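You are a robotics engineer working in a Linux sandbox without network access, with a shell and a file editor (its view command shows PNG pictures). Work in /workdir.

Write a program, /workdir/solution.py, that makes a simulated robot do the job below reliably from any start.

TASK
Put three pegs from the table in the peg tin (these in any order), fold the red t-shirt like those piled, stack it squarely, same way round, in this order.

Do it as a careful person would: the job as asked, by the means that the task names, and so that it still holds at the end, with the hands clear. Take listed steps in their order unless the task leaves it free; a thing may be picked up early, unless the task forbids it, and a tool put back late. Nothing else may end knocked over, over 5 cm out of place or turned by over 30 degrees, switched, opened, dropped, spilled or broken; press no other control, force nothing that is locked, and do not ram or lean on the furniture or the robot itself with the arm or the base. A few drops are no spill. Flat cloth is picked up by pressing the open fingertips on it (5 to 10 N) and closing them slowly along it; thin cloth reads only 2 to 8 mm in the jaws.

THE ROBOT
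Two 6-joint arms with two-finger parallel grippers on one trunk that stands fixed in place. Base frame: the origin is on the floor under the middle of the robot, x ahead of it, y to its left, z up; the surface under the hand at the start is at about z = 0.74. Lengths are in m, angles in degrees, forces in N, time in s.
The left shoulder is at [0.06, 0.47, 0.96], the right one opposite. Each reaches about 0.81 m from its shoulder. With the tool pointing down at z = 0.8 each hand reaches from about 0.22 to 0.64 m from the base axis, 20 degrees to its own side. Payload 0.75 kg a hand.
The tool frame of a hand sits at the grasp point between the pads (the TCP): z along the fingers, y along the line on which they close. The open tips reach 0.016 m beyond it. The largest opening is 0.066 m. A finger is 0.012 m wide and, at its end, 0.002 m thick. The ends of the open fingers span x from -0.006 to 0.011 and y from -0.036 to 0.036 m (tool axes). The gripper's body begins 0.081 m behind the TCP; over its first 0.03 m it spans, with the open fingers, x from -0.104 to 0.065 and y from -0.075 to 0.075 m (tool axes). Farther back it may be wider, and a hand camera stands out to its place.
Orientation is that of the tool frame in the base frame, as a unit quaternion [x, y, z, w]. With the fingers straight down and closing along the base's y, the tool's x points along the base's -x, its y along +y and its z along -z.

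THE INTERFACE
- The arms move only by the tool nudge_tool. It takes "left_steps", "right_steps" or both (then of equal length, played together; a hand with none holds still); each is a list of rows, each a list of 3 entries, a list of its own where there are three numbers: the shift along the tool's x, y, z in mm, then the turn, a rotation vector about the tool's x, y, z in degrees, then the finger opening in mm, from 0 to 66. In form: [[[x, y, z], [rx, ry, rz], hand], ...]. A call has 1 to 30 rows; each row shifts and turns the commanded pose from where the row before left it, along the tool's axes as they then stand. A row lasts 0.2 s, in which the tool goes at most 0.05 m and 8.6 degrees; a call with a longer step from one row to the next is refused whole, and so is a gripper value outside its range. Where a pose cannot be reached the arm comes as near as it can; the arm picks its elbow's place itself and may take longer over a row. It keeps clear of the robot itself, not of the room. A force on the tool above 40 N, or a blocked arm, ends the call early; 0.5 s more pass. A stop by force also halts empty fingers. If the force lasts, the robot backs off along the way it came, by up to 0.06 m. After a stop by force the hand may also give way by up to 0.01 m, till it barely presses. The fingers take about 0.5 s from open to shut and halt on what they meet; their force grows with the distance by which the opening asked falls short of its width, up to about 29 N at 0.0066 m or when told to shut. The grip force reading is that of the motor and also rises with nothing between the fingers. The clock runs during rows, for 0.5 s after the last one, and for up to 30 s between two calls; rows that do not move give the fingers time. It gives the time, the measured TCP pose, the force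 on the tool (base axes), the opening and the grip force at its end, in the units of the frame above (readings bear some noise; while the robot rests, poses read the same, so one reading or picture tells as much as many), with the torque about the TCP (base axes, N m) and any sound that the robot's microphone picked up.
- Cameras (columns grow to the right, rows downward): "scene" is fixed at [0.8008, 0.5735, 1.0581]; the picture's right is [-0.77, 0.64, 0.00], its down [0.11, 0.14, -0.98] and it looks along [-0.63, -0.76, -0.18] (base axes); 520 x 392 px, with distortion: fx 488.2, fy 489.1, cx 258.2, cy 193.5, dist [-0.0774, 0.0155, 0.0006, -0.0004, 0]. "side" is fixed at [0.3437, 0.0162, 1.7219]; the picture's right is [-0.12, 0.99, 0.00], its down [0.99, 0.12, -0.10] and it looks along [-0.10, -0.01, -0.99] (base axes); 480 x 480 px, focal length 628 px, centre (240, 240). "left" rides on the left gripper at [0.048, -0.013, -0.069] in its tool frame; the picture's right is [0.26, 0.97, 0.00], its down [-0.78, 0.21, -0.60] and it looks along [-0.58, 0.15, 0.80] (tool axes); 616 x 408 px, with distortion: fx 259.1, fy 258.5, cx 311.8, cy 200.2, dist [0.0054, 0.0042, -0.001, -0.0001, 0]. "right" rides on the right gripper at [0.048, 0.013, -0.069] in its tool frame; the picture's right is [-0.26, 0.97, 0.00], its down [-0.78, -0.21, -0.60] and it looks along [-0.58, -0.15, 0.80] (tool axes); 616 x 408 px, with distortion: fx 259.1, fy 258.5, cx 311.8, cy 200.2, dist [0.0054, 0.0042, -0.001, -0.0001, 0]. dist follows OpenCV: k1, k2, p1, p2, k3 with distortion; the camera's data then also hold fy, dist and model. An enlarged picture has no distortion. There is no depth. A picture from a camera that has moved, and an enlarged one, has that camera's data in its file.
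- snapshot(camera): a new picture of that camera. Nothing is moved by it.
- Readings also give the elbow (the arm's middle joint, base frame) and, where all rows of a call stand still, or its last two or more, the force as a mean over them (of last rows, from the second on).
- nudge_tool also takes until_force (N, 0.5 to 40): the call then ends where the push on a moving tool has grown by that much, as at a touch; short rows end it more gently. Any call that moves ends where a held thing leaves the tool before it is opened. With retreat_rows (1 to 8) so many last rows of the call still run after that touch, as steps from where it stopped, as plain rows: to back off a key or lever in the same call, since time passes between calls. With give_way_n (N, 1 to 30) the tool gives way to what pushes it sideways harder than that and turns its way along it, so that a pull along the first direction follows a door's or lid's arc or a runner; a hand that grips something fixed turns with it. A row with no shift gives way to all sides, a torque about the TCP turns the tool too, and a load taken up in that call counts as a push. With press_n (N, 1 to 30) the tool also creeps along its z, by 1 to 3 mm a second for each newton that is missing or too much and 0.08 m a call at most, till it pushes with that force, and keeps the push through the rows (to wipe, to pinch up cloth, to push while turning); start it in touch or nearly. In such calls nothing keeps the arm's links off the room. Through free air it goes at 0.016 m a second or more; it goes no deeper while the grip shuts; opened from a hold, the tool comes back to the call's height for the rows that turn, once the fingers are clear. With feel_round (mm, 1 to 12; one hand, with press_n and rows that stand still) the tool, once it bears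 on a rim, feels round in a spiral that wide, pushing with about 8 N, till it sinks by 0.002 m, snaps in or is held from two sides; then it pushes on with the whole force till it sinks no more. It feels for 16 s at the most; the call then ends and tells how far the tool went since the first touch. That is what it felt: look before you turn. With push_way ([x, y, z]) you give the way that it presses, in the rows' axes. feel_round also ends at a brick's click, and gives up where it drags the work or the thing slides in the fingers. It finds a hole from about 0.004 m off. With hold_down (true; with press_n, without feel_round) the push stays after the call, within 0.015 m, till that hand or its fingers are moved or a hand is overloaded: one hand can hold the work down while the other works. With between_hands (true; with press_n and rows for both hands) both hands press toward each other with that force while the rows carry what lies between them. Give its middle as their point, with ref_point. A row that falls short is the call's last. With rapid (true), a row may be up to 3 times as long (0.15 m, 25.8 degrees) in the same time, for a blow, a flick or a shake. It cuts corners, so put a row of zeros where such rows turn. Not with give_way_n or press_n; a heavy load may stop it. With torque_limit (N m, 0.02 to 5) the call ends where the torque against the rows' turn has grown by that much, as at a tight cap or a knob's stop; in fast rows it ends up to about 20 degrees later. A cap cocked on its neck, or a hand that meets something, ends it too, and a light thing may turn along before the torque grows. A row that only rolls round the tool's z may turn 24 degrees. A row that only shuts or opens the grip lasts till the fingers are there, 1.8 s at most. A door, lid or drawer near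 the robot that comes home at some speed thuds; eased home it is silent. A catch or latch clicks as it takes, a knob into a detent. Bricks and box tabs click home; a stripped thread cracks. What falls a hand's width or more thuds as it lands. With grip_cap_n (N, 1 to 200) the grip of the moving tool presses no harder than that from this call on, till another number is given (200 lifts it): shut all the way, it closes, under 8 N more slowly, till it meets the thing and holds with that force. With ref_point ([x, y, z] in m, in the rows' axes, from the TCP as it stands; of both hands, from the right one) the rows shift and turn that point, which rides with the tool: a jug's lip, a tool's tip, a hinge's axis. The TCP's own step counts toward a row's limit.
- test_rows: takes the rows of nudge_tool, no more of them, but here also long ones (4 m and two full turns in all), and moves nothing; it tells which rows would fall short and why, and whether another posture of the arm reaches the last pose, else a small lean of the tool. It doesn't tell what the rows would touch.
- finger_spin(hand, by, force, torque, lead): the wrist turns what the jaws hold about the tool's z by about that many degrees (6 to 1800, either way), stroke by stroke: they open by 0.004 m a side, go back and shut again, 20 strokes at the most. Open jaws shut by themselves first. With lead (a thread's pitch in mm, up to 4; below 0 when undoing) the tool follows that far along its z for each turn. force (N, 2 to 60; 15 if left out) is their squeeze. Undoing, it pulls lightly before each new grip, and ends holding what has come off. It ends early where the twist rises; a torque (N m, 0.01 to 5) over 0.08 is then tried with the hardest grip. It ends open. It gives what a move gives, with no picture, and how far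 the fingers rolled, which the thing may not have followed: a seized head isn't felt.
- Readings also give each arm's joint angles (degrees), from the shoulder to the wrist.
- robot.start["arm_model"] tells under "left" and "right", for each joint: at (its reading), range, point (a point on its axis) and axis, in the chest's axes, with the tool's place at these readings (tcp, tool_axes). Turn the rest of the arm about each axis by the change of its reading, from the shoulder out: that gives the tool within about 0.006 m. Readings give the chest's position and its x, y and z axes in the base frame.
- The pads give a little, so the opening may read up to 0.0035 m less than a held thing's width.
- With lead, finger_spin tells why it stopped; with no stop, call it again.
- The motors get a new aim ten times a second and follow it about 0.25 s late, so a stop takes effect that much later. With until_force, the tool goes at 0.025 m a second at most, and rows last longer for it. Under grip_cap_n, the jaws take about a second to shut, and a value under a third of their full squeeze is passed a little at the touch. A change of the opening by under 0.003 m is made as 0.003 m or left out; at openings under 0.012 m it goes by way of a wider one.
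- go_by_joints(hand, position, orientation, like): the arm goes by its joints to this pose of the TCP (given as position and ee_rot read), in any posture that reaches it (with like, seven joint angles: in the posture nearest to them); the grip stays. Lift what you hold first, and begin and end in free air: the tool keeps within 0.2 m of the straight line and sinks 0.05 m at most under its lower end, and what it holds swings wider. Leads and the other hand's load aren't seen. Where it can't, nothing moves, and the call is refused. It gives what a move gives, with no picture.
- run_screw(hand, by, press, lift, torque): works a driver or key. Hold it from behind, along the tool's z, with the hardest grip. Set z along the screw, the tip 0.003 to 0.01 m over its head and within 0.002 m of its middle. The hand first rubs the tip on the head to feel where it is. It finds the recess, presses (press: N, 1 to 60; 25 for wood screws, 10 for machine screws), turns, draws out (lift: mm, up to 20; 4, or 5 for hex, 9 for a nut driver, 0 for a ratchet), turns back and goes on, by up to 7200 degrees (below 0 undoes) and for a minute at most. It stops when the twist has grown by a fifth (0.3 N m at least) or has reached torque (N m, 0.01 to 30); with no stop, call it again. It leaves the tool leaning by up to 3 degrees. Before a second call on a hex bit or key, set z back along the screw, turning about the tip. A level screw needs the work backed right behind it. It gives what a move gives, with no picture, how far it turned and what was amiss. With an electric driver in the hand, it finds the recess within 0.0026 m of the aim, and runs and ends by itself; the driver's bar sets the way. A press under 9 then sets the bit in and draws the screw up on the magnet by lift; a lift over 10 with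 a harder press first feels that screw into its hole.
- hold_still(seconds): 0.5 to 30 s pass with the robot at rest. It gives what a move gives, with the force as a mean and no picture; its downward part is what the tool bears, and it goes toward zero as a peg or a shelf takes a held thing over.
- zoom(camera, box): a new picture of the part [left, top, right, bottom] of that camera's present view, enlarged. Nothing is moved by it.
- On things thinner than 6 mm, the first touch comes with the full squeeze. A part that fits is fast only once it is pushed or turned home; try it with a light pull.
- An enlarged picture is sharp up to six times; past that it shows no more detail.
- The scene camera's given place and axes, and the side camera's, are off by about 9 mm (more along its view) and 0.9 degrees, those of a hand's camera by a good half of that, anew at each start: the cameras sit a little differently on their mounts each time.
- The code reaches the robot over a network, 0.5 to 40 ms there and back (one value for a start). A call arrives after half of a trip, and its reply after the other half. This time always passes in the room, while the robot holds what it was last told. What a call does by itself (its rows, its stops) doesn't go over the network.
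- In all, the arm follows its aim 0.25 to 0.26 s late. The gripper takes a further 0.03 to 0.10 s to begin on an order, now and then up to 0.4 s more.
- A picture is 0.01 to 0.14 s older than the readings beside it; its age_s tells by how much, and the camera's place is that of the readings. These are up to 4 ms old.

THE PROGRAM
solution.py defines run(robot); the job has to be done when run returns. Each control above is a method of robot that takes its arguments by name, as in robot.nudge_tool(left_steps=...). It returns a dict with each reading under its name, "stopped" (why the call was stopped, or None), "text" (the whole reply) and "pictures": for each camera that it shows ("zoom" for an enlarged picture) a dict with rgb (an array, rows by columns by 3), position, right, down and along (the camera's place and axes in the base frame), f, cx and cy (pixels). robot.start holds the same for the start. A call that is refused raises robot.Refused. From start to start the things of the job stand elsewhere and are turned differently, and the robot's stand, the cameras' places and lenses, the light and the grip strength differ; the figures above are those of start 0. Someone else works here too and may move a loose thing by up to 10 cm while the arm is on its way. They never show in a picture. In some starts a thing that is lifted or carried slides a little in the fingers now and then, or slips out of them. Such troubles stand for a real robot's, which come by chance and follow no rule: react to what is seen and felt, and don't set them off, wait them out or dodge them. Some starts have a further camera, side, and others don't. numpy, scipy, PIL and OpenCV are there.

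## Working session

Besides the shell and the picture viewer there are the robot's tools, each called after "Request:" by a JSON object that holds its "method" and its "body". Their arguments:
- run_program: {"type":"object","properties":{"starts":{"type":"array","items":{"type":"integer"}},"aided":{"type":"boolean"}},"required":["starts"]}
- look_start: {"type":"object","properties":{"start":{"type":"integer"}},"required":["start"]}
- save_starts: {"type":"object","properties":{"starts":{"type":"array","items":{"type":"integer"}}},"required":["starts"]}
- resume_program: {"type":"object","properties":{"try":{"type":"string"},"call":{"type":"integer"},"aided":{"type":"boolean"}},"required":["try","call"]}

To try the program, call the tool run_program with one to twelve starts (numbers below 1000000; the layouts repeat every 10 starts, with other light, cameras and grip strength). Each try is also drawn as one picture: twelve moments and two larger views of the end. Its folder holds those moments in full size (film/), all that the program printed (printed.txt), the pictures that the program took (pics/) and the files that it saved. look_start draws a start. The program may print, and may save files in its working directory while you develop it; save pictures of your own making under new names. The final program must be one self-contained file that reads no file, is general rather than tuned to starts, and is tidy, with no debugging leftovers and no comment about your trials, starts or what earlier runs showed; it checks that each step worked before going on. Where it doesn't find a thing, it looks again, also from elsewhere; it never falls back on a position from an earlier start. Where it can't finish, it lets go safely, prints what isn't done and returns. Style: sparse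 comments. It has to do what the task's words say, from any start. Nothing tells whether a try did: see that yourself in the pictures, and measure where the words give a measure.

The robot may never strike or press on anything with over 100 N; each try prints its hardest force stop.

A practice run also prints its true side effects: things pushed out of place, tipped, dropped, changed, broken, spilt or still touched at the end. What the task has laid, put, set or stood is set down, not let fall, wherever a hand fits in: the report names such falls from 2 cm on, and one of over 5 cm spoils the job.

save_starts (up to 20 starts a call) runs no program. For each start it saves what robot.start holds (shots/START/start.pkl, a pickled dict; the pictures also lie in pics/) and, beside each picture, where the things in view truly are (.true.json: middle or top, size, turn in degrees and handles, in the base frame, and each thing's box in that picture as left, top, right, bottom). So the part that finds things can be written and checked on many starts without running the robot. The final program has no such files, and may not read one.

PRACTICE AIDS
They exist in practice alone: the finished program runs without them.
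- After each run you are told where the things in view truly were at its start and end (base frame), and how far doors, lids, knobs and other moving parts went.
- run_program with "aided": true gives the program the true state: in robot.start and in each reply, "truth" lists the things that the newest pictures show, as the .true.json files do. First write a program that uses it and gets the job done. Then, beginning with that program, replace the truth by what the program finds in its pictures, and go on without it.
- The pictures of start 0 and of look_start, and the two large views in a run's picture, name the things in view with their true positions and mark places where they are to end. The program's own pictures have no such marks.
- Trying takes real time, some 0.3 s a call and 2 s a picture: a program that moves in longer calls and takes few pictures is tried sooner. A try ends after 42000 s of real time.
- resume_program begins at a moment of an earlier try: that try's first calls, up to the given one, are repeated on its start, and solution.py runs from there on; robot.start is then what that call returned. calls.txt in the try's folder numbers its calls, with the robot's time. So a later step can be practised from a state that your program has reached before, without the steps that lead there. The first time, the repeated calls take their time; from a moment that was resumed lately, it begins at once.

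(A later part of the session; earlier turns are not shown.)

```bash
cd /workdir && cat src/d_shirt.py | head -330
```

```text
# ---------------------------------------------------------------- the shirt

# Half the outline of a shirt that lies flat: along it from the collar's tips, and across.
HALF_SHIRT = np.array([(-0.007, 0), (0, 0.055), (-0.018, 0.07), (-0.046, 0.15), (-0.125, 0.22),
                       (-0.19, 0.19), (-0.175, 0.156), (-0.43, 0.156)])
SHIRT = np.r_[HALF_SHIRT[:0:-1] * [1, -1], HALF_SHIRT]
HEM, FLANK = HALF_SHIRT[-1]
COLLAR_X = 0.228
HEM_SPAN = 0.284

# The fold edge's way onto the pile: how far short of its place it is, and how high over the pile.
ONTO_PILE = [(0.225, 0.09), (0.139, 0.125), (0.068, 0.12), (0.031, 0.078), (0.008, 0.035)]


def shirt_depth(points):
    """How far inside the flat shirt's outline the points lie; below 0 outside."""
    place = np.array([0.7, 0.0, 0.0])
    shape = filled(to_table(place, SHIRT))
    return sample(distance_to(~shape) - distance_to(shape), to_table(place, points))


SHIRT_POINTS = lattice(0.5, 0.52, 0.004) + [HEM / 2, 0]
SHIRT_DEPTH = shirt_depth(SHIRT_POINTS)


class Cloth:
    """The red shirt's outline, from above."""

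    def __init__(self, views, area, z, level):
        red, count = share(views, "red", z)
        self.mask = ndimage.binary_fill_holes(largest(grow(grow((red > level) & area, 1), -1)))
        self.points = SPOTS[self.mask]
        if len(self.points) * CELL ** 2 < 0.008:
            raise GiveUp("the red shirt wasn't found")
        self.evidence = blur((2.0 * self.mask - 1) * (count > 0), 1.5)
        self.face_up = (share(views, "yellow", z)[0][grow(self.mask, -4)] > 0.35).sum() > 50

    def tip(self, direction, among=slice(None)):
        points = self.points[among]
        points = points if len(points) else self.points
        reach = points @ unit(direction)
        return points[reach > reach.max() - 0.003].mean(0)

    def corner(self, direction, among):
        """The tip that way, and the way from it into the cloth."""
        tip = self.tip(direction, among)
        return tip, unit(self.points[norm(self.points - tip) < 0.05].mean(0) - tip - 0.005 * direction)

    def depth(self, point, inward):
        """How far the point lies inside the edge, going that way into the cloth."""
        steps = np.arange(0, 0.07, 0.001)
        return steps[sample(np.float32(self.mask), point - steps[:, None] * inward) > 0.5].max(initial=0.01)

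    def corners(self):
        """The corners of the largest triangle in the outline."""
        hull = cv2.convexHull(np.float32(self.points))[:, 0].astype(float)
        a, b = hull[:, None, None] - hull, hull[None, :, None] - hull
        area = a[..., 0] * b[..., 1] - a[..., 1] * b[..., 0]
        return hull[list(np.unravel_index(area.argmax(), area.shape))]

    def fit(self, place, part):
        """The place near this one at which that part of the flat shirt's outline fits best."""
        part = part & (abs(SHIRT_DEPTH) < 0.02)
        middle = SHIRT_POINTS[part].mean(0)
        fitted, _ = refine(self.evidence, SHIRT_POINTS[part] - middle, np.sign(SHIRT_DEPTH[part]),
                           np.r_[to_table(place, middle), place[2]])
        return np.r_[to_table(fitted, -middle), fitted[2]]

    def locate(self):
        """The place of the collar's middle, with the angle from the hem toward it."""
        u, v = SHIRT_POINTS.T
        weights = np.sign(SHIRT_DEPTH) * (abs(SHIRT_DEPTH) < 0.025) * np.where(u < 0.85 * HEM, 0.4, 1)
        middle = np.array([HEM / 2, 0])
        rough, _ = search(self.evidence, SHIRT_POINTS - middle, weights + 0.2 * (SHIRT_DEPTH > 0),
                          range(-180, 180, 10), norm(SPOTS - self.points.mean(0)) < 0.1, 4)
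        rough = np.r_[to_table(rough, -middle), rough[2]]
        collar = self.fit(rough, (u > -0.07) & (abs(v) < 0.13))
        hem = to_table(self.fit(rough, u < -0.24), [HEM, 0])
        return np.r_[collar[:2], bearing(collar[:2] - hem)]

    def locate_hem(self):
        """The same, going by the lower part alone."""
        lower = SHIRT_POINTS[:, 0] < -0.25
        band, middle = lower & (abs(SHIRT_DEPTH) < 0.025), np.array([-0.34, 0])
        rough, _ = search(self.evidence, SHIRT_POINTS[band] - middle, np.sign(SHIRT_DEPTH[band]),
                          range(-180, 180, 6), self.mask, 3)
        return self.fit(np.r_[to_table(rough, -middle), rough[2]], lower)

    def misfit(self, place, below=0.0):
        """The area by which the outline differs from the flat shirt's, sleeves aside, as a share of that."""
        u, v = SHIRT_POINTS.T
        body = ((abs(v) < FLANK - 0.005) | (u < -0.22)) & (u < (below or 1))
        wrong = (2 * sample(np.float32(self.mask), to_table(place, SHIRT_POINTS)) - 1) * SHIRT_DEPTH < -0.003
        return (wrong & body).sum() / ((SHIRT_DEPTH > 0) & body).sum()

    def sleeves(self, place):
        """How far the shorter sleeve stands out from the body."""
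        u, v = to_thing(place, self.points).T
        return min((side * v[u > -0.2]).max(initial=0) for side in (1, -1)) - FLANK


class Folder:
    """Spreads, folds and stacks the shirt."""

    def __init__(self, room):
        self.room, self.body = room, room.body
        self.middle = min(0.006, SPOTS[room.table, 1].max() - 0.25)
        self.length, self.width = room.pile.length + 0.007, room.pile.width + 0.006
        self.cloth = self.place = None

    def make_room(self):
        room = self.room
        half = np.array([(0.2, 0.26), (0.66, 0.26), (0.74, 0.18)])
        room.park_tin(filled(np.r_[half, half[::-1] * [1, -1]] + [0, self.middle])
                      | room.pile_lane(np.array([0.35, self.middle, 0])))
        over = SPOTS[room.pile.mask, 1].max() - (self.middle - 0.24)
        if over > 0:
            room.seek_pile()
            aside = (over + 0.035) * way(room.pile.place[2] - 90)
            room.slide_pile(room.pile.place + np.r_[aside, 0], (0.03, 0.008, 10))

    def see(self, z=TABLE + 0.004, level=0.55):
        views = []
        for x, y, height, toe in ((0.27, 0.14, 1.07, 0), (0.4, 0.14, 1.04, 0), (0.36, 0.16, 1.02, 45)):
            views += self.room.look_from({h: pose((x, self.middle + y * SIDE[h]), height, -toe * SIDE[h], -8)
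                                          for h in HANDS})
        self.cloth = Cloth(views, self.room.table, z, level)

    def see_heap(self):
        room, views = self.room, []
        middle = self.cloth.points.mean(0)
        for turn in (0, -50):
            views += room.look_from({
                "left": pose(middle + 0.02 * way(turn), TABLE + 0.29, turn - 20, -20),
                "right": pose((middle[0] + 0.002 * turn, middle[1] - 0.32), TABLE + 0.28, 80 + turn / 3, 0)})
        self.cloth = Cloth(views, room.table, TABLE + 0.006, 0.85)

    def outline(self):
        """The outline's points along and across the shirt."""
        return to_thing(self.place, self.cloth.points).T

    # ------------------------------------------------------------ taking hold and letting go

    def holds(self, hands=HANDS, least=0.0006):
        return all(least < self.body.width(h) < 0.012 for h in hands)

    def stances(self, wishes, slack=0):
        """Poses like those wished for that are in reach and keep the hands apart."""
        arms = self.body.arm
        poses = {h: arms[h].stance(p, slack) for h, p in wishes.items()}
        if len(poses) < 2 or hand_gap(*poses.values()) > 0.04:
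            return poses
        inward = unit((wishes["right"] - wishes["left"])[:2])
        choices = []
        for h, wish in wishes.items():
            options = [arms[h].stance(wish + np.r_[0, 0, 0, turn, SIDE[h] * apart * inward])
                       for turn in range(-slack, slack + 1, 10) for apart in (0, 9, 18, 30)]
            choices.append([(0.4 * abs(p[3] - wish[3]) + norm(p[4:]) + 1.5 * abs(p[4:] @ way(p[3] + 90)), p)
                            for p in options])
        pairs = [(a + b, p, q) for a, p in choices[0] for b, q in choices[1]]
        for _, *poses in sorted(pairs, key=lambda pair: pair[0]):
            if hand_gap(*poses) > 0.04:
                return dict(zip(wishes, poses))
        return self.pair({h: p[:2] for h, p in wishes.items()}, wishes["left"][2],
                         {h: p[3] for h, p in wishes.items()})

    def pair(self, spots, z, yaws):
        """Poses for both hands over the spots, leant apart as far as is needed."""
        inward = bearing(spots["right"] - spots["left"])
        for apart in range(0, 48, 4):
            poses = {h: arm.eased(pose(spots[h], z, yaws[h], SIDE[h] * apart, inward))
                     for h, arm in self.body.arm.items()}
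            if hand_gap(*poses.values()) > 0.045:
                break
        return poses

    def take(self, edges, bite, opening, slack=0, yaws=None, hover=0.035, firm=0.0013):
        """Pinches up the edges, each a point and the way into the cloth; gives the poses held in, or None."""
        body, held = self.body, {}
        yaws = yaws or {h: wrap(bearing(inward) + 90, body.arm[h].heading(edge), 180)
                        for h, (edge, inward) in edges.items()}
        poses = self.stances({h: pose(np.maximum(edge + bite * inward, [BASE_EDGE - 0.01, -1]), TABLE, yaws[h])
                              for h, (edge, inward) in edges.items()}, slack)
        for deeper in (0, 0.007, 0.014):
            starts, ends, wide = {}, {}, min(opening + 1.5 * deeper, OPEN / 1000)
            for h, (_, inward) in edges.items():
                if h not in held:
                    p = shifted(poses[h], deeper * inward + 0.005 * np.sin(200 * deeper) * way(poses[h][3]))
                    closing = way(p[3] + 90) * (way(p[3] + 90) @ inward) * wide / 2
                    starts[h] = shifted(p, -closing) + dip(p, wide)
                    ends[h] = shifted(p, -0.2 * closing) + dip(p, 0)
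            over, grip = {h: p + hover * UP for h, p in starts.items()}, dict.fromkeys(starts, 1000 * wide)
            if deeper:
                body.move(leg({h: body.aim(h) + 0.006 * UP for h in over}, dict.fromkeys(over, 20), rows=2),
                          leg({h: p + 0.01 * UP for h, p in over.items()}, speed=0.12), leg(over, grip, rows=2))
            elif not body.travel(over, grip, TABLE + hover + 0.07):
                continue
            self.pinch(starts, ends)
            held.update({h: p for h, p in ends.items() if self.holds([h], firm)})
            if len(held) == len(edges):
                return {h: held[h] for h in edges}
        self.let_go(dict.fromkeys(edges, (0, 0)))
        return None

    def pinch(self, starts, ends):
        """Presses the open fingertips down and shuts them, so that the outer one scoops up the edge."""
        body = self.body
        lag = {h: body.lag(h) for h in starts}
        press = {h: lag[h] - 0.0047 * (body.arm[h].radius(p) / 0.37) ** 1.3 * UP for h, p in starts.items()}
        body.move(leg({h: p + lag[h] + 0.01 * UP for h, p in starts.items()}, speed=0.12),
                  leg({h: p + press[h] for h, p in starts.items()}, speed=0.045))
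        for _ in range(2):
            if body.move(leg({h: p + press[h] for h, p in ends.items()}, dict.fromkeys(ends, 0), rows=4),
                         leg({h: p + press[h] + 0.004 * UP for h, p in ends.items()}, rows=2)):
                break

    def let_go(self, onward):
        """Opens the hands and draws them on and up, so that what they held falls flat."""
        body = self.body
        here = {h: body.aim(h) for h in onward}
        grip = {h: min(1000 * body.width(h) + 19, OPEN) for h in onward}
        for _ in range(2):
            if body.move(leg({h: p + 0.004 * UP for h, p in here.items()}, grip, rows=2),
                         leg({h: shifted(p, onward[h], 0.014) for h, p in here.items()}, speed=0.07, rows=2),
                         leg({h: shifted(p, onward[h], 0.085) for h, p in here.items()})):
                break

    def put_down(self, poses, onward):
        body = self.body
        body.move(leg({h: p + dip(p, 0) + body.lag(h) for h, p in poses.items()}, speed=0.08))
        self.let_go(onward)

    # ------------------------------------------------------------ spreading

    def spread(self, untouched):
        """Lays the shirt out flat and face down, with its collar toward the robot."""
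        last, passes = None, 0
        for attempt in range(16):
            self.see()
            cloth = self.cloth
            place, by_hem = cloth.locate(), cloth.locate_hem()
            misfit = cloth.misfit(place)
            body_flat = misfit < 0.019 + 0.004 * passes
            sleeves_out = cloth.sleeves(place) > 0.027 - 0.003 * passes
            in_place = all(abs(place[:2] - [COLLAR_X + 0.002, self.middle]) < [0.015 + 0.001 * passes, 0.03])
            hem_alone = cloth.misfit(by_hem, -0.25) < 0.03 and (
                misfit > 0.05 if last == "shoulders" else misfit > 0.27 and way(by_hem[2])[0] > -0.7)
            self.place = place = by_hem if hem_alone else place
            ahead = way(place[2])[0]
            if misfit > 0.27 and not hem_alone:
                if untouched and attempt < 3:
                    untouched = not self.open_heap()
                else:
                    self.shake_out(attempt)
                last = None
            elif ahead * (1 if cloth.face_up else -1) < -0.3:
                self.turn_over()
                last = None
            elif body_flat and sleeves_out and in_place and ahead < -0.98 and not cloth.face_up:
                return
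            else:
                ends = {"shoulders": self.shoulders(0.14 + 0.02 * (passes % 2)), "hem": self.hem_corners()}
                dull = "shoulders" if hem_alone or last == "shoulders" and not body_flat else "hem"
                last = min(ends, key=lambda end: max(self.stretch(ends[end]), 0.7) + 0.02 * (end == dull))
                (self.spread_by_hem if last == "hem" else self.spread_by_shoulders)(ends[last])
                passes += 1
        raise GiveUp("the shirt couldn't be laid out flat")

    def stretch(self, edges):
        return max(self.body.arm[h].radius(edge) for h, (edge, _) in edges.items())

    def sides(self):
        """For each hand, the sign of its side across the shirt, as it will lie face down."""
        return {h: SIDE[h] * (1 if self.cloth.face_up else -1) for h in HANDS}

    def shoulders(self, at):
        (u, v), edges = self.outline(), {}
        for h, side in self.sides().items():
            out = min(at, (side * v[u > -0.12]).max(initial=0.03) - 0.015)
            edges[h] = (to_table(self.place, [u[abs(v - side * out) < 0.006].max(initial=-0.1), side * out]),
                        -way(self.place[2] + 20 * side))
        return edges

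    def hem_corners(self):
        outward = {h: way(self.place[2] + 135 * side) for h, side in self.sides().items()}
        return {h: (self.cloth.tip(out, self.outline()[0] < -0.26), -out) for h, out in outward.items()}

    def line(self, place, span, z, yaws):
        return self.pair({h: to_table(place, [0, SIDE[h] * span / 2]) for h in HANDS}, z, yaws)

    def hang(self, held, spot, height, span, toe):
        """Lifts the held edges till the shirt hangs over the spot; False if a hand loses hold."""
        yaws = {h: -SIDE[h] * toe for h in HANDS}

        def at(x, up):
            return leg(self.line(np.r_[x, spot[1], 0], span, TABLE + up, yaws))

        here = np.mean([p[0] for p in held.values()])
        lifted = here + np.clip(spot[0] - here, -0.22, 0.22)
        legs = [leg({h: p + 0.06 * UP for h, p in held.items()}, speed=0.15), at((here + lifted) / 2, 0.2)]
        turn = wrap(bearing((held["left"] - held["right"])[:2]) - 90)
        if held["left"][2] > TABLE + 0.1:
            legs = []
        elif abs(turn) > 35:
            legs[1:] = [leg(self.line(np.r_[0.4, spot[1], turn / 2], min(span, 0.24), TABLE + 0.24,
                                      {h: (held[h][3] + yaws[h]) / 2 for h in HANDS})), at((0.4 + lifted) / 2, 0.3)]
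        self.body.move(*legs, at(lifted, height + 0.03), at(spot[0], height + 0.03),
                       leg(at(spot[0], height)[0], rows=3))
        return self.holds()

    def lower(self, length, span, end, travel, toe):
        """Lays the hanging shirt out, going that far along x to the end."""
        def at(x, height):
            return self.line(np.r_[x, end[1], 0], span, TABLE + height, {h: -SIDE[h] * toe for h in HANDS})

        def on_slope(height):
            left = height - 0.025 + max(abs(travel) - length + 0.025, 0) * min(1, (height - 0.025) / 0.15)
            return leg(at(end[0] - np.sign(travel) * min(left, abs(travel)), height))

        heights = (length - 0.03, 0.175, 0.1, 0.05, 0.025)
        if not self.body.move(*map(on_slope, heights)):
            self.body.move(*[on_slope(z) for z in heights if z < max(self.body.aim("left")[2] - TABLE, 0.03)])
        self.put_down(at(end[0], 0.008), {h: (0.022 * np.sign(travel), 0.008 * SIDE[h]) for h in HANDS})

    def lay(self, held, length, span, end, travel, toe):
        if self.hang(held, (end[0] - travel, end[1]), length + 0.03, span, toe):
            self.lower(length, span, end, travel, toe)
        else:
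            self.after_slip(held)
```

```bash
cd /workdir && cat src/d_shirt.py | tail -n +331; cat src/e_run.py; cat dev/exp19.py; cat dev/stages.py; cat dev/load.py
```

```text
    def after_slip(self, held):
        if self.body.aim("left")[2] < TABLE + 0.15 or not any(self.holds([h]) for h in HANDS):
            self.put_down({h: p + 0.01 * UP if self.holds([h]) else self.body.aim(h) for h, p in held.items()},
                          dict.fromkeys(HANDS, (0, 0)))
        else:
            self.trail(0.26)

    def trail(self, span):
        """Lays out what hangs from the raised hands, so that its lowest corners come to lie nearest the robot."""
        self.hang({h: self.body.aim(h) for h in HANDS}, (0.235, self.middle), 0.5, span, 25)
        self.lower(0.47, span, (0.68, self.middle), 0.445, 25)

    def lay_away(self, held):
        if held:
            self.lay(held, 0.39, HEM_SPAN, (COLLAR_X + 0.418, self.middle), 0.418, 35)

    def spread_by_hem(self, edges):
        self.lay_away(self.take(edges, 0.02, 0.034, 20))

    def spread_by_shoulders(self, edges):
        held = self.take(edges, 0.018, 0.032, 40)
        if held:
            span = norm((held["left"] - held["right"])[:2]) + 0.003
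            self.lay(held, 0.35, span, (COLLAR_X + 0.052 + 0.55 * (span / 2 - 0.13), self.middle), -0.4, 70)

    def open_heap(self):
        """Hangs the heap from its two near corners, each in the hand of the other side."""
        self.see_heap()
        corners, middle = self.cloth.corners(), self.cloth.points.mean(0)
        near = sorted(corners[np.argsort(corners[:, 0])[:2]], key=lambda p: -p[1])
        yaw = bearing(near[1] - near[0]) + 90
        held = self.take({h: (p, unit(middle - p)) for h, p in zip(HANDS, near)}, 0.025, 0.045, 40,
                         dict.fromkeys(HANDS, yaw), 0.06)
        if held:
            self.lay_away(self.swap_hands(held, yaw))
        return bool(held)

    def turn_over(self):
        """Gathers the shirt up on the left by its hem, to hang it the other way round."""
        held = self.take(dict(zip(HANDS[::-1], self.hem_corners().values())), 0.02, 0.034, 20)
        if held and self.hang(held, (0.38, self.middle + 0.03), 0.42, 0.25, 0):
            def at(y, turn, height):
                return self.line(np.r_[0.385, y, turn], 0.23, TABLE + height, dict.fromkeys(HANDS, 0.85 * turn))

            self.body.move(leg(at(0.07, 45, 0.42)), leg(at(0.11, 90, 0.42)), leg(at(0.11, 90, 0.14)))
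            self.lay_away(self.swap_hands(at(0.1, 90, 0.02), 77))
        elif held:
            self.after_slip(held)

    def swap_hands(self, held, yaw):
        """Lays the held corners one behind the other, where each hand reaches both, and takes each in the other."""
        spots = {"left": np.array([0.275, -0.01]), "right": np.array([0.505, -0.01])}
        ends = self.stances({h: pose(spots[h], TABLE + 0.008, min(held[h][3] + 80 - yaw, 85)) for h in HANDS}, 30)

        def on_the_way(t):
            poses = {h: held[h] + t * (ends[h] - held[h]) for h in HANDS}
            across = (poses["left"] - poses["right"])[:2]
            wider = max(0.21 + 0.03 * t - norm(across), 0) / 2 * unit(across)
            return leg({h: shifted(p, SIDE[h] * wider, 0.08) for h, p in poses.items()})

        self.body.move(leg({h: p + 0.03 * UP for h, p in held.items()}, speed=0.15),
                       *map(on_the_way, (0, 0.33, 0.67)),
                       leg({h: p + 0.07 * UP for h, p in ends.items()}),
                       leg({h: p + 0.012 * UP for h, p in ends.items()}, speed=0.12))
        self.put_down(ends, dict.fromkeys(HANDS, (0, 0)))
        for _ in range(2):
            self.see()
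            edges = {h: (self.cloth.tip(way(out), norm(self.cloth.points - spots[was]) < 0.08), -way(out))
                     for h, was, out in (("left", "right", -55), ("right", "left", -125))}
            held = self.take(edges, 0.022, 0.036, 40, {"left": -115, "right": -35})
            if held:
                break
        return held

    def shake_out(self, attempt):
        """Hangs the shirt from the corners nearest the robot, which last hung lowest, and lays it out again."""
        body = self.body
        if len(self.cloth.points) * CELL ** 2 < 0.045:
            self.see_heap()
        for out in range(35 + 8 * (attempt % 3), 100, 12):
            edges = {h: self.cloth.corner(way(180 - SIDE[h] * out), arm.radius(self.cloth.points) < 0.68)
                     for h, arm in body.arm.items()}
            if norm(edges["left"][0] - edges["right"][0]) > 0.12:
                break
        held = self.take(edges, 0.02, 0.038, 30, {h: SIDE[h] * (90 - out) for h in HANDS}, 0.05)
        if not held:
            return
        across = (held["left"] - held["right"])[:2]
        span = min(norm(across), HEM_SPAN)

        def at(part, span):
            place = np.r_[0.36, self.middle, part * wrap(bearing(across) - 90)]
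            yaws = {h: part * held[h][3] for h in HANDS}
            return leg(self.line(place, span, TABLE + 0.26 - 0.12 * part, yaws), rows=2)

        body.move(leg({h: p + 0.06 * UP for h, p in held.items()}, speed=0.15), at(0.6, span), at(0, span))
        while self.holds() and span < HEM_SPAN:
            span = min(span + 0.03, HEM_SPAN)
            arrived, reached = body.move(at(0, span)), norm((body.at("left") - body.at("right"))[:2])
            if not arrived or reached < span - 0.02:
                span = reached + 0.004
                break
        if attempt % 5 == 4:
            body.move(leg({"left": body.aim("left") + 0.04 * UP}, {"left": 30}, speed=0.08))
        self.trail(span)

    # ------------------------------------------------------------ folding

    def lay_over(self, held, spots, height, sweep, yaws=None):
        """Lays the held edges over to the spots, in an arc too low to drag the rest along."""
        half = {h: norm(spots[h] - p[:2]) / 2 for h, p in held.items()}
        ends = self.stances({h: pose(spots[h], TABLE + height, yaws[h] if yaws else p[3]) for h, p in held.items()})

        def at(t, trail):
            rise = {h: max(min((1 - abs(2 * t - 1)) * half[h] + 0.014, 0.9 * half[h] + 0.004), height * (t > 0.5))
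                    for h in held}
            return leg({h: raised(p + t * (ends[h] - p), TABLE + rise[h] + trail) + dip(ends[h], 0)
                        for h, p in held.items()}, speed=0.15, rows=2)

        arrived = self.body.move(at(0.02, 0.016), at(0.2, 0.016), at(0.42, 0.016),
                                 at(0.6, 0.008), at(0.8, 0), at(1, 0.008))
        if not arrived and all(norm(self.body.aim(h)[:2] - p[:2]) < 1.3 * half[h] for h, p in held.items()):
            ends, sweep = {h: p + 0.01 * UP for h, p in held.items()}, -sweep / 2
        self.put_down(ends, {h: sweep * unit(spots[h] - p[:2]) for h, p in held.items()})

    def fold_side(self, hand, part):
        """Folds in what lies farthest out there on that hand's side, unless that is little."""
        side, half = -SIDE[hand], self.width / 2 - (0.01 if part == "sleeve" else 0.014)
        along, out = way(self.place[2]), side * way(self.place[2] + 90)
        u, v = self.outline()
        if part == "sleeve":
            edge = self.cloth.tip(out + 0.2 * along, u > -0.23)
        elif part == "hem":
            edge = self.cloth.tip(out, abs(u - u[side * v > half + 0.02].min(initial=0) - 0.04) < 0.004)
        else:
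            edge = self.cloth.tip(out)
        flap = (edge - self.place[:2]) @ out - half
        if flap < 0.026:
            return
        bite = min(0.017, flap / 2)
        held = self.take({hand: (edge, -out)}, bite, bite + 0.015, 10)
        if held:
            grip = held[hand][:2]
            beyond = max((grip - self.place[:2]) @ out - half, 0.008)
            self.lay_over(held, {hand: grip - 2 * beyond * out}, 0.016, 0.03)
        self.see()

    def take_end(self, bite, inset, toe, margin):
        """Takes the two corners of the end that is toward the robot."""
        (u, v), grips = self.outline(), {}
        top = np.percentile(u, 99.7)
        for h in HANDS:
            at = -SIDE[h] * (np.percentile(-SIDE[h] * v[abs(top - u - bite - 0.01) < 0.015], 99) - inset)
            end = top if toe else u[abs(v - at) < 0.008].max()
            grips[h] = to_table(self.place, [end - bite, at]), -way(self.place[2] - SIDE[h] * toe)
        depth = max(self.cloth.depth(*grip) for grip in grips.values())
        edges = {h: (point - depth * inward, inward) for h, (point, inward) in grips.items()}
        yaws = {h: wrap(bearing(inward) + 90, -90, 180) for h, (_, inward) in grips.items()}
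        return self.take(edges, depth, depth + margin, 20, yaws, 0.06, 0.0019)

    def fold_over(self):
        """Lays the shoulders over onto the hem, so that the chest shows."""
        held = self.take_end(0.046, 0.017, 32, 0.012)
        if held:
            u, v = self.outline()
            top, hem = np.percentile(u, [99.8, 1])
            aside = np.diff([np.percentile(v[abs(u - at) < 0.03], [2, 98]).mean()
                             for at in (top - 0.07, hem + 0.06)])
            crease = top - self.length - 0.013
            spots = {h: to_table(self.place, to_thing(self.place, p[:2]) * [-1, 1]
                                 + np.r_[2 * crease, aside - 0.004 * SIDE[h]]) for h, p in held.items()}
            self.lay_over(held, spots, 0.03, 0.026, dict.fromkeys(HANDS, -90))

    def see_packet(self):
        self.see(TABLE + 0.012, 0.7)
        place = bounds(self.cloth.mask)[0]
        self.place = np.r_[place[:2], wrap(place[2], 180, 90)]

    def excess(self):
        """By how much the shirt is longer and wider than those on the pile."""
        return np.ptp(self.outline(), axis=1) - [self.length, self.width]

    def neat(self, slack):
        (longer, wider), area = self.excess(), np.ptp(self.outline(), axis=1).prod()
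        return (self.cloth.face_up and abs(longer - 0.005) < 0.026 + slack and abs(wider) < 0.024 + slack
                and len(self.cloth.points) * CELL ** 2 > (0.78 - 4 * slack) * area)

    def fold(self, slack):
        """Folds the sides in and the top over; False if that didn't come out neatly."""
        for hand in HANDS:
            for part in ("sleeve", "hem", "rest", "rest"):
                self.fold_side(hand, part)
        if abs(self.outline()[1]).max() > self.width / 2 + 0.025 + slack:
            return False
        for _ in range(3):
            self.fold_over()
            self.see_packet()
            if self.excess()[0] < 0.13:
                break
        return self.neat(slack)

    # ------------------------------------------------------------ stacking

    def fetch_pile(self):
        """Pushes the pile in line between the folded shirt and the robot; False if it doesn't get there."""
        room, behind = self.room, self.outline()[0].max() + 0.046 + self.length / 2
        room.seek_pile()
        goal = np.r_[to_table(self.place, [behind, 0]), self.place[2] - 180]
        return goal[0] > BASE_EDGE + 0.045 and room.slide_pile(goal, (0.014, 0.009, 5), self.cloth.mask) < 3

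    def stack(self, slack):
        """Stacks the folded shirt; False if it is still on the table and has to be folded anew."""
        for _ in range(3):
            if not self.fetch_pile():
                break
            held = self.take_end(0.026, 0.018, 0, 0.016)
            if held and self.draw_onto_pile(held):
                return True
            self.see_packet()
            if not self.neat(slack):
                break
        return False

    def draw_onto_pile(self, held):
        """Draws the shirt up onto the pile by its fold, with only its end trailing; False if it was laid back."""
        body, pile = self.body, self.room.pile
        start = np.r_[to_table(self.place, [self.outline()[0].max(), 0]), self.place[2]]
        end = np.r_[to_table(pile.place, [-self.length / 2 - 0.005, 0]), pile.place[2] + 180]
        grips = {h: to_thing(start, p[:2]) - [0, 0.002 * SIDE[h]] for h, p in held.items()}

        def at(short, height):
            place = end + short / norm((end - start)[:2]) * (start - end)
            return self.pair({h: to_table(place, grip) for h, grip in grips.items()}, pile.z + height,
                             {h: p[3] + place[2] - start[2] for h, p in held.items()})

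        body.move(leg({h: p + 0.03 * UP for h, p in held.items()}, speed=0.1),
                  *[leg(at(*stop), speed=0.16) for stop in ONTO_PILE[:2]])
        if not self.holds():
            body.move(leg({h: p + (0.03 if self.holds([h]) else 0.12) * UP for h, p in held.items()}, speed=0.16))
            self.put_down({h: p + (0.01 if self.holds([h]) else 0.1) * UP for h, p in held.items()},
                          dict.fromkeys(HANDS, 0.014 * way(start[2])))
            return False
        for stop in ONTO_PILE[2:]:
            body.move(leg(at(*stop), speed=0.16))
        self.put_down(at(0, 0.018), dict.fromkeys(HANDS, 0.014 * way(end[2])))
        pile.colour = "stacked"
        return True

    def stacked_squarely(self):
        room, pile, views = self.room, self.room.pile, []
        for p in (room.lookout("right", pile.place, -35), room.lookout("right", pile.place, 35),
                  pose(pile.place[:2] + 0.02, TABLE + 0.33, 0, -18)):
            views += room.look_from({"right": p, "left": room.stand_by(pile.place)})[1:]
        self.cloth = Cloth(views, room.table, pile.z + 0.012, 0.6)
        points = to_thing(pile.place, self.cloth.points)
        over = np.r_[points.max(0), -points.min(0)] - np.tile([self.length, self.width], 2) / 2
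        return self.cloth.face_up and over.min() > -0.025 and over.max() < 0.018




# ---------------------------------------------------------------- the job

STEPS = ["pegs in the tin", "shirt folded", "shirt stacked"]


def work(room, undone):
    room.survey()
    if not room.stow_pegs():
        raise GiveUp("a peg couldn't be taken")
    folder = Folder(room)
    for slack in (0, 0.006, 0.012):
        undone[:] = STEPS[1:]
        if not room.return_pile():
            raise GiveUp("the pile couldn't be put back to fold the shirt anew")
        folder.make_room()
        folder.spread(untouched=not slack)
        if folder.fold(slack):
            undone[:] = STEPS[2:]
            if folder.stack(slack + 0.004):
                break
    else:
        raise GiveUp("the shirt couldn't be brought onto the pile neatly folded")
    if not folder.stacked_squarely():
        raise GiveUp("the shirt doesn't lie squarely on the pile")
    undone.clear()


def run(robot):
    room, undone = Room(robot), list(STEPS)
    try:
        work(room, undone)
    except GiveUp as reason:
        print(f"Stopped: {reason}.")
    for name, put_back in (("pile", room.return_pile), ("tin", room.return_tin)):
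        try:
            back = put_back()
        except GiveUp:
            back = False
        if not back:
            undone.append(f"{name} back in its place")
    room.body.travel({h: pose((0.3, 0.2 * SIDE[h]), 1.05, 0) for h in HANDS}, dict.fromkeys(HANDS, OPEN))
    print("Not done: " + ", ".join(undone) + "." if undone else "Done.")
def peek(tag,cams=()): pass
CLOSE=(); LIMIT=16000
exec(open('/workdir/dev/load.py').read())
# usage: RUN starts pattern cols [size]   (pattern = regex on view tags)
import re
run,starts,pat,cols=sys.argv[1],sys.argv[2].split(','),sys.argv[3],int(sys.argv[4]); size=int(sys.argv[5]) if len(sys.argv)>5 else 250; ims=[]
for s in starts:
    L=load(f'{run}_start{s}')
    tags=[t for t in dict.fromkeys(e['tag'] for e in L if e.get('tag') and 'right' in e['pictures']) if re.search(pat,t)]
    for tag in tags:
        V=tagged(L,tag)
        if V[0].e['who'].startswith('stacked_sq'):
            t=[t for e in L if e['n']<=V[-1].e['n'] for t in e.get('truth') or [] if 'yellow' in t['name']][-1]; c=t['centre']
            o=np.uint8(plan_rgb(V,.795)); drawbox(o,np.r_[c[:2],t['yaw']+90],(.229,.189)); o=cut(o,c[0]+.18,c[0]-.18,c[1]+.18,c[1]-.18)
        else: o=cut(plan_rgb(V,.746),y0=.29,y1=-.25)
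        ims.append(label(cv2.resize(o,(size,size),interpolation=cv2.INTER_CUBIC),f'{s} {tag}'))
    if len(sys.argv)<7: ims+=[np.zeros((size,size,3),np.uint8)]*(-len(ims)%cols)
save('a.png',grid(ims,cols))
import pickle,glob,sys
exec(''.join(open(f).read() for f in sorted(glob.glob('/workdir/src/[a-y]_*.py'))))
exec(open('/workdir/dev/show.py').read())
def load(d):
    L=pickle.load(open(f'/workdir/runs/{d}/log.pkl','rb')); last={}
    for e in L:
        last.update({k:v for k,v in e.items() if k.startswith(('left_','right_')) or k=='t'})
        for k,v in last.items(): e.setdefault(k,v)
    return L
def rgb_of(p): return cv2.imdecode(p['jpg'],1) if p.get('rgb') is None else p['rgb']
def views_of(L,es):
    arms={h:Arm(h,L[0]) for h in HANDS}; out=[]
    for e in es:
        for h in HANDS:
            if h in e['pictures']:
                if 'offsets' in e: arms[h].offsets=e['offsets'][h]
                p=dict(e['pictures'][h]); p['rgb']=rgb_of(p)
                v=View(p,arms[h],(np.array(e[h+'_position']),Rotation.from_quat(e[h+'_ee_rot']).as_matrix())); v.rgb=cv2.undistort(p['rgb'],v.lens,np.array(p.get('dist',[0.]*5))); v.e=e; v.hand=h; out.append(v)
    return out
def save(name,img): cv2.imwrite('/workdir/tmp/'+name,np.ascontiguousarray(np.uint8(np.clip(img,0,255))[...,::-1]))
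def plan_rgb(V,z):
    acc=np.zeros((ROWS,COLUMNS,3)); w=np.zeros((ROWS,COLUMNS))
    for v in V:
        s=v.shows(v.clear,z)*((v.place[2]-z)/norm(np.dstack([SPOTS-v.place[:2],np.full((ROWS,COLUMNS),v.place[2]-z)])))**8
        acc+=v.flat(v.rgb,z)*s[...,None]; w+=s
    return acc/(w[...,None]+1e-9)
def tagged(L,tag): return views_of(L,[e for e in L if e.get('tag')==tag])
def cut(o,x0=.74,x1=.2,y0=.3,y1=-.3):
    a,b=cell([x0,y0]).astype(int),cell([x1,y1]).astype(int); return np.uint8(o[a[0]:b[0],a[1]:b[1]].clip(0,255))
def peeked(L,tag,cam,k=-1):
    es=[e for e in L if e.get('tag')==tag and cam in e['pictures']]
    return rgb_of(es[k]['pictures'][cam]) if es else np.zeros((300,300,3),np.uint8)
def redcrop(im,size=260,pad=30):
    r=im.astype(float); m=(r[...,0]>1.45*r[...,1])&(r[...,2]>.85*r[...,1])&(r[...,0]>60)
    if m.sum()<50: return cv2.resize(im,(size,size))
    y,x=np.nonzero(largest(grow(m,4))); h=max(np.ptp(y),np.ptp(x))/2+pad; c=((x.min()+x.max())/2,(y.min()+y.max())/2)
    return cv2.resize(cv2.getRectSubPix(im,(int(2*h),int(2*h)),c),(size,size),interpolation=cv2.INTER_CUBIC)
```

```bash
cd /workdir && cat dev/spy.py | head -120; ls runs | grep 021; cat runs/021_start52/printed.txt | tail -20
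```

```text
# dev only: records every call
import pickle as _pk, time as _tm, traceback as _tb, sys as _sys
_LOG=[]; _TXT=[]; _T0=_tm.time(); _G={'spy':None,'stage':'','n':0}
class _Late(BaseException): pass
def _fmt(x):
    if isinstance(x,(np.ndarray,float)): return str(np.round(x,3).tolist())
    if isinstance(x,dict): return '{'+', '.join(f'{k}:{_fmt(v)}' for k,v in x.items())+'}'
    if isinstance(x,(tuple,list)): return '('+' '.join(map(_fmt,x))+')'
    return str(x)
def say(*a):
    _TXT.append(' '.join(map(_fmt,a)))
    with open('log.txt','a') as f: f.write(_TXT[-1]+'\n')
def _dump(): _pk.dump(_LOG,open('log.pkl','wb'))
def _who():
    return '<'.join([f.name for f in _tb.extract_stack()[::-1] if f.name not in('<lambda>','_slip','_who','note','call','move','look','<listcomp>','<dictcomp>','travel','can','run','_run','_w','look_from')][:4])
class Spy:
    def __init__(s,r):
        s.r=r; s.Refused=r.Refused; s.start=r.start; s.n=0; s.body=None; s.truth={}; s.note(r.start,'start',{})
    def note(s,o,name,kw):
        e={k:v for k,v in o.items() if k!='pictures'}; e.update(n=s.n,call=name,who=_who(),kw=kw,pictures={})
        for c,p in (o.get('pictures') or {}).items():
            e['pictures'][c]=dict(p,rgb=None,jpg=cv2.imencode('.jpg',p['rgb'],[cv2.IMWRITE_JPEG_QUALITY,97,cv2.IMWRITE_JPEG_SAMPLING_FACTOR,cv2.IMWRITE_JPEG_SAMPLING_FACTOR_444])[1])
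        if s.body: e['offsets']={h:a.offsets.copy() for h,a in s.body.arm.items()}
        for t in o.get('truth') or []: s.truth[t['name']]=t
        _LOG.append(e)
    def __getattr__(s,name):
        def call(**kw):
            if _tm.time()-_T0>LIMIT: raise _Late()
            try: o=getattr(s.r,name)(**kw)
            except s.r.Refused as x: say('REFUSED',name,_who(),x); raise
            s.n+=1; s.note(o,name,kw)
            if name=='test_rows' and 'fall short' in o['text']: say(f'#{s.n}',_who(),o['text'][:150].replace('\n',' '))
            return o
        return call
def peek(tag,cams=('side','scene')):
    spy=_G['spy']
    for c in cams:
        if c in spy.start['pictures']: spy.snapshot(camera=c); _LOG[-1]['tag']=tag
    t=spy.truth.get('red t-shirt')
    if t: say('   PEEK',tag,{k:v for k,v in t.items() if k not in('name','corners')})
def _wrap(cls,name,after=None,before=None):
    f=getattr(cls,name)
    def _w(self,*a,**k):
        n=len(_LOG); t=_tm.process_time()
        if before: before(self,a,k)
        r=f(self,*a,**k)
        if after: after(self,a,k,r,n)
        return r
    setattr(cls,name,_w)
_mv=Body.move; FAULTS=[]
import re as _re
def _slip(body,plan,f):
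    n=max(int(f[2]*len(next(iter(plan.values())))),1); say('FAULT',f,n)
    body.now=body.robot.nudge_tool(**{h+'_steps':[r for r,_ in rows[:n]] for h,rows in plan.items()})
    for h,rows in plan.items(): (_,_,body.grip[h]),body.sent[h]=rows[n-1]
    hs=[h for h in f[3] if h in plan]; here={h:body.aim(h) for h in hs}
    _mv(body,leg({h:p+.003*UP for h,p in here.items()},dict.fromkeys(hs,30),rows=2),leg({h:backed(p,.03*abs(frame(p)[1][2,2])) for h,p in here.items()},rows=3),leg({h:backed(p,.04*abs(frame(p)[1][2,2])) for h,p in here.items()},dict.fromkeys(hs,0),rows=3))
    return False
def move(body,*legs,**kw):
    spy=_G['spy']; spy.body=body; who=_who()
    plan=body.plan(legs); goal={h:body.arm[h].true_pose(*r[-1][1]) for h,r in plan.items()}
    hit=None
    for f in FAULTS:
        if _re.match(f[0],who):
            f[1]-=1
            if f[1]==0: hit=f
    ok=_slip(body,plan,hit) if hit else _mv(body,*legs,**kw); o=body.now
    say(f"#{spy.n} {who} rows {len(next(iter(plan.values())))} t {o['t']} real {_tm.time()-_T0:.0f}",'' if ok else f"FAILED {o['stopped']}",*[f"\n     {h[0]} {np.round(g[:3],3).tolist()} {np.round(g[3:]).tolist()} e {np.round((body.at(h)-g)[:3]*1e3).tolist()} F {o[h+'_force']} w {o[h+'_gripper_width']*1e3:.1f}" for h,g in goal.items()])
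    first=who.split('<')[0]
    if first in('hang','lower','draw_onto_pile','lay_over','turn_over','shake_out'):
        _G['n']+=1; peek(f"{_G['stage']}>{first}{_G['n']}",('scene',))
    if any(k in who for k in CLOSE) and first in('pinch',):
        for h in plan: spy.snapshot(camera=h); _LOG[-1]['close']=(_G['stage'],who)
    return ok
Body.move=move
def _seen(self,a,k,r,n):
    _G['k']=_G.get('k',0)+1; _G['n']=0
    tag=_G['stage']=f"{_G['k']}"+'.'+_who().split('<')[1]
    for e in _LOG[n:]: e['tag']=tag
    say('SEE',tag,'' if r is None else r,'place',self.place,'pile',self.room.pile.place); peek(tag); _dump()
for _n in('see','see_heap','stacked_squarely'): _wrap(Folder,_n,_seen)
_wrap(Cloth,'locate',lambda c,a,k,r,n:say('LOCATE',r,'misfit',c.misfit(r),'sleeves',c.sleeves(r),'up',c.face_up))
_wrap(Folder,'take',lambda c,a,k,r,n:say('TAKE',_who(),a,'->',r))
_wrap(Room,'survey',lambda c,a,k,r,n:say('pile',c.pile.place,c.pile.length,c.pile.width,c.pile.z,'tin',c.tin,'pegs',*c.pegs))
_wrap(Room,'plan_push',lambda c,a,k,r,n:say('PUSH from',a[0],'skew',c.skew[2],'goal',a[1],'->',r and (r[0],r[1],r[2][0],r[2][-1])))
_wrap(Folder,'neat',lambda c,a,k,r,n:say('NEAT',r,c.excess(),'fill',len(c.cloth.points)*CELL**2/np.ptp(c.outline(),axis=1).prod(),c.cloth.face_up))
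_run=run; LIMIT=7500; CLOSE=('take_end',)
def run(robot):
    spy=_G['spy']=Spy(robot); S=IDS.get(round(float(robot.start['pictures']['scene']['position'][0]),4))
    try:
        variant(S); _run(spy)
        globals()['LIMIT']=1e9; n=len(_LOG); peek('end'); extra(S)
    except _Late: say("LATE")
    except Exception: say(_tb.format_exc()); print(_tb.format_exc()[-200:])
    _dump()
def variant(S): pass
def extra(S): pass
021_start52
021_start53
021_start54
021_start55
021_start56
021_start57
021_start58
021_start59
021_start60
021_start61
021_start62
021_start63
Stopped: the shirt doesn't lie squarely on the pile.
Not done: shirt stacked.
```

```bash
cd /workdir && grep -n -i -E "slide_pile|PUSH|stop" runs/021_start52/log.txt | cut -c1-260 | head -80
```

```text
406:PUSH from [0.379, -0.488, 27.554] skew 0.0 goal [0.34, -0.011, 5.194] -> ([0.339, -0.343, 3.554] right [0.413, -0.607, 0.745, 117.554, -10.177, 19.505] [0.32, -0.446, 0.745, 93.554, -1.364, 21.958])
407:#251 slide_pile<fetch_pile<stack<work rows 15 t 324.9 real 3826  
410:#252 slide_pile<fetch_pile<stack<work rows 2 t 325.9 real 3829  
412:#253 slide_pile<fetch_pile<stack<work rows 3 t 327.1 real 3835  
414:#254 slide_pile<fetch_pile<stack<work rows 4 t 328.4 real 3843  
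416:#255 slide_pile<fetch_pile<stack<work rows 4 t 329.7 real 3850  
418:#256 slide_pile<fetch_pile<stack<work rows 2 t 330.6 real 3855  
420:#257 slide_pile<fetch_pile<stack<work rows 5 t 332.1 real 3861  
422:#258 look_at<seek_pile<slide_pile<fetch_pile rows 14 t 335.5 real 3869  
425:#261 look_at<seek_pile<slide_pile<fetch_pile rows 10 t 338.1 real 3879  
428:PUSH from [0.339, -0.343, 3.554] skew 4.709 goal [0.34, -0.011, 0.485] -> ([0.334, -0.163, -0.446] right [0.343, -0.464, 0.745, 93.554, -1.364, 21.958] [0.33, -0.264, 0.745, 89.554, 0.171, 21.999])
429:#264 slide_pile<fetch_pile<stack<work rows 15 t 342.3 real 3894  
432:#265 slide_pile<fetch_pile<stack<work rows 2 t 343.2 real 3898  
434:#266 slide_pile<fetch_pile<stack<work rows 3 t 344.3 real 3902  
436:#267 slide_pile<fetch_pile<stack<work rows 4 t 345.6 real 3911  
438:#268 slide_pile<fetch_pile<stack<work rows 4 t 346.9 real 3919  
440:#269 slide_pile<fetch_pile<stack<work rows 2 t 347.9 real 3925  
442:#270 slide_pile<fetch_pile<stack<work rows 5 t 349.4 real 3930  
444:#271 look_at<seek_pile<slide_pile<fetch_pile rows 12 t 352.3 real 3939  
447:#274 look_at<seek_pile<slide_pile<fetch_pile rows 10 t 354.9 real 3948  
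450:PUSH from [0.334, -0.17, -0.446] skew 3.258 goal [0.34, -0.011, 1.936] -> ([0.336, -0.01, -0.446] right [0.333, -0.292, 0.745, 89.554, 0.171, 21.999] [0.335, -0.112, 0.745, 89.554, 0.171, 21.999])
451:#277 slide_pile<fetch_pile<stack<work rows 15 t 359.1 real 3962  
454:#278 slide_pile<fetch_pile<stack<work rows 2 t 360.0 real 3965  
456:#279 slide_pile<fetch_pile<stack<work rows 3 t 361.2 real 3969 FAILED stopped in row 3 (right hand): the force on the tool passed its limit at 48 N (the readings are from after the stop); the commanded pose is now the measured one 
458:#280 slide_pile<fetch_pile<stack<work rows 5 t 362.7 real 3974  
460:#281 look_at<seek_pile<slide_pile<fetch_pile rows 12 t 365.7 real 3983  
463:#284 look_at<seek_pile<slide_pile<fetch_pile rows 10 t 368.3 real 3992  
466:PUSH from [0.334, -0.172, -0.446] skew 3.08 goal [0.34, -0.011, 2.114] -> ([0.335, -0.012, -0.446] right [0.333, -0.294, 0.745, 89.554, 0.171, 21.999] [0.334, -0.114, 0.745, 89.554, 0.171, 21.999])
467:#287 slide_pile<fetch_pile<stack<work rows 15 t 372.4 real 4005  
470:#288 slide_pile<fetch_pile<stack<work rows 2 t 373.3 real 4008  
472:#289 slide_pile<fetch_pile<stack<work rows 3 t 374.6 real 4011 FAILED stopped in row 3 (right hand): the force on the tool passed its limit at 40 N (the readings are from after the stop); the commanded pose is now the measured one 
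474:#290 slide_pile<fetch_pile<stack<work rows 5 t 376.1 real 4015  
476:#291 look_at<seek_pile<slide_pile<fetch_pile rows 12 t 379.1 real 4024  
479:#294 look_at<seek_pile<slide_pile<fetch_pile rows 10 t 381.7 real 4033  
482:PUSH from [0.334, -0.172, -0.446] skew 3.311 goal [0.34, -0.011, 1.883] -> ([0.335, -0.012, -0.446] right [0.333, -0.293, 0.745, 89.554, 0.171, 21.999] [0.334, -0.113, 0.745, 89.554, 0.171, 21.999])
483:#297 slide_pile<fetch_pile<stack<work rows 15 t 385.9 real 4048  
486:#298 slide_pile<fetch_pile<stack<work rows 2 t 386.8 real 4051  
488:#299 slide_pile<fetch_pile<stack<work rows 3 t 387.9 real 4055  
490:#300 slide_pile<fetch_pile<stack<work rows 4 t 389.2 real 4063  
492:#301 slide_pile<fetch_pile<stack<work rows 4 t 390.6 real 4071  
494:#302 slide_pile<fetch_pile<stack<work rows 2 t 391.5 real 4076  
496:#303 slide_pile<fetch_pile<stack<work rows 5 t 393.0 real 4082  
498:#304 look_at<seek_pile<slide_pile<fetch_pile rows 12 t 395.9 real 4091  
501:#307 look_at<seek_pile<slide_pile<fetch_pile rows 10 t 398.7 real 4101  
504:PUSH from [0.337, -0.021, -0.446] skew 1.491 goal [0.34, -0.011, 3.703] -> None
543:PUSH from [0.337, -0.021, -0.446] skew 1.491 goal [0.379, -0.488, 26.062] -> ([0.336, -0.221, -0.446] left [0.338, 0.1, 0.745, -90.446, -0.171, -21.999] [0.337, -0.12, 0.745, -90.446, -0.171, -21.999])
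544:#328 slide_pile<return_pile<<module><_run_code rows 10 t 428.8 real 4533  
547:#329 slide_pile<return_pile<<module><_run_code rows 2 t 429.7 real 4536  
549:#330 slide_pile<return_pile<<module><_run_code rows 3 t 431.0 real 4556  
551:#331 slide_pile<return_pile<<module><_run_code rows 5 t 432.5 real 4591  
553:#332 slide_pile<return_pile<<module><_run_code rows 4 t 433.8 real 4622  
555:#333 slide_pile<return_pile<<module><_run_code rows 2 t 434.8 real 4641  
557:#334 slide_pile<return_pile<<module><_run_code rows 5 t 436.3 real 4658  
559:#335 look_at<seek_pile<slide_pile<return_pile rows 8 t 438.4 real 4664  
562:#338 look_at<seek_pile<slide_pile<return_pile rows 10 t 441.0 real 4674  
565:PUSH from [0.329, -0.217, -0.446] skew -5.443 goal [0.379, -0.488, 32.996] -> ([0.332, -0.327, 3.554] right [0.324, -0.096, 0.745, -90.446, -0.171, -21.999] [0.32, -0.227, 0.745, -86.446, 1.364, -21.958])
566:#341 slide_pile<return_pile<<module><_run_code rows 25 t 447.2 real 4694  
569:#342 slide_pile<return_pile<<module><_run_code rows 2 t 448.1 real 4696  
571:#343 slide_pile<return_pile<<module><_run_code rows 2 t 449.1 real 4706  
573:#344 slide_pile<return_pile<<module><_run_code rows 3 t 450.2 real 4733  
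575:#345 slide_pile<return_pile<<module><_run_code rows 2 t 451.2 real 4758  
577:#346 slide_pile<return_pile<<module><_run_code rows 1 t 451.9 real 4774  
579:#347 slide_pile<return_pile<<module><_run_code rows 5 t 453.4 real 4798  
581:#348 look_at<seek_pile<slide_pile<return_pile rows 12 t 456.6 real 4808  
584:#351 look_at<seek_pile<slide_pile<return_pile rows 10 t 459.2 real 4816  
587:PUSH from [0.334, -0.322, 3.554] skew -3.54 goal [0.379, -0.488, 31.094] -> ([0.379, -0.486, 27.554] right [0.304, -0.202, 0.745, -86.446, 1.364, -21.958] [0.313, -0.406, 0.745, -62.446, 10.177, -19.505])
588:#354 slide_pile<return_pile<<module><_run_code rows 23 t 465.1 real 4836  
591:#355 slide_pile<return_pile<<module><_run_code rows 2 t 466.1 real 4839  
593:#356 slide_pile<return_pile<<module><_run_code rows 3 t 467.2 real 4854  
595:#357 slide_pile<return_pile<<module><_run_code rows 5 t 468.7 real 4892  
597:#358 slide_pile<return_pile<<module><_run_code rows 4 t 470.0 real 4927  
599:#359 slide_pile<return_pile<<module><_run_code rows 2 t 470.9 real 4947  
601:#360 slide_pile<return_pile<<module><_run_code rows 5 t 472.4 real 4968  
603:#361 look_at<seek_pile<slide_pile<return_pile rows 12 t 475.4 real 4977  
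606:#364 look_at<seek_pile<slide_pile<return_pile rows 10 t 478.0 real 4987  
609:PUSH from [0.379, -0.476, 27.554] skew -2.899 goal [0.379, -0.488, 30.453] -> None
```

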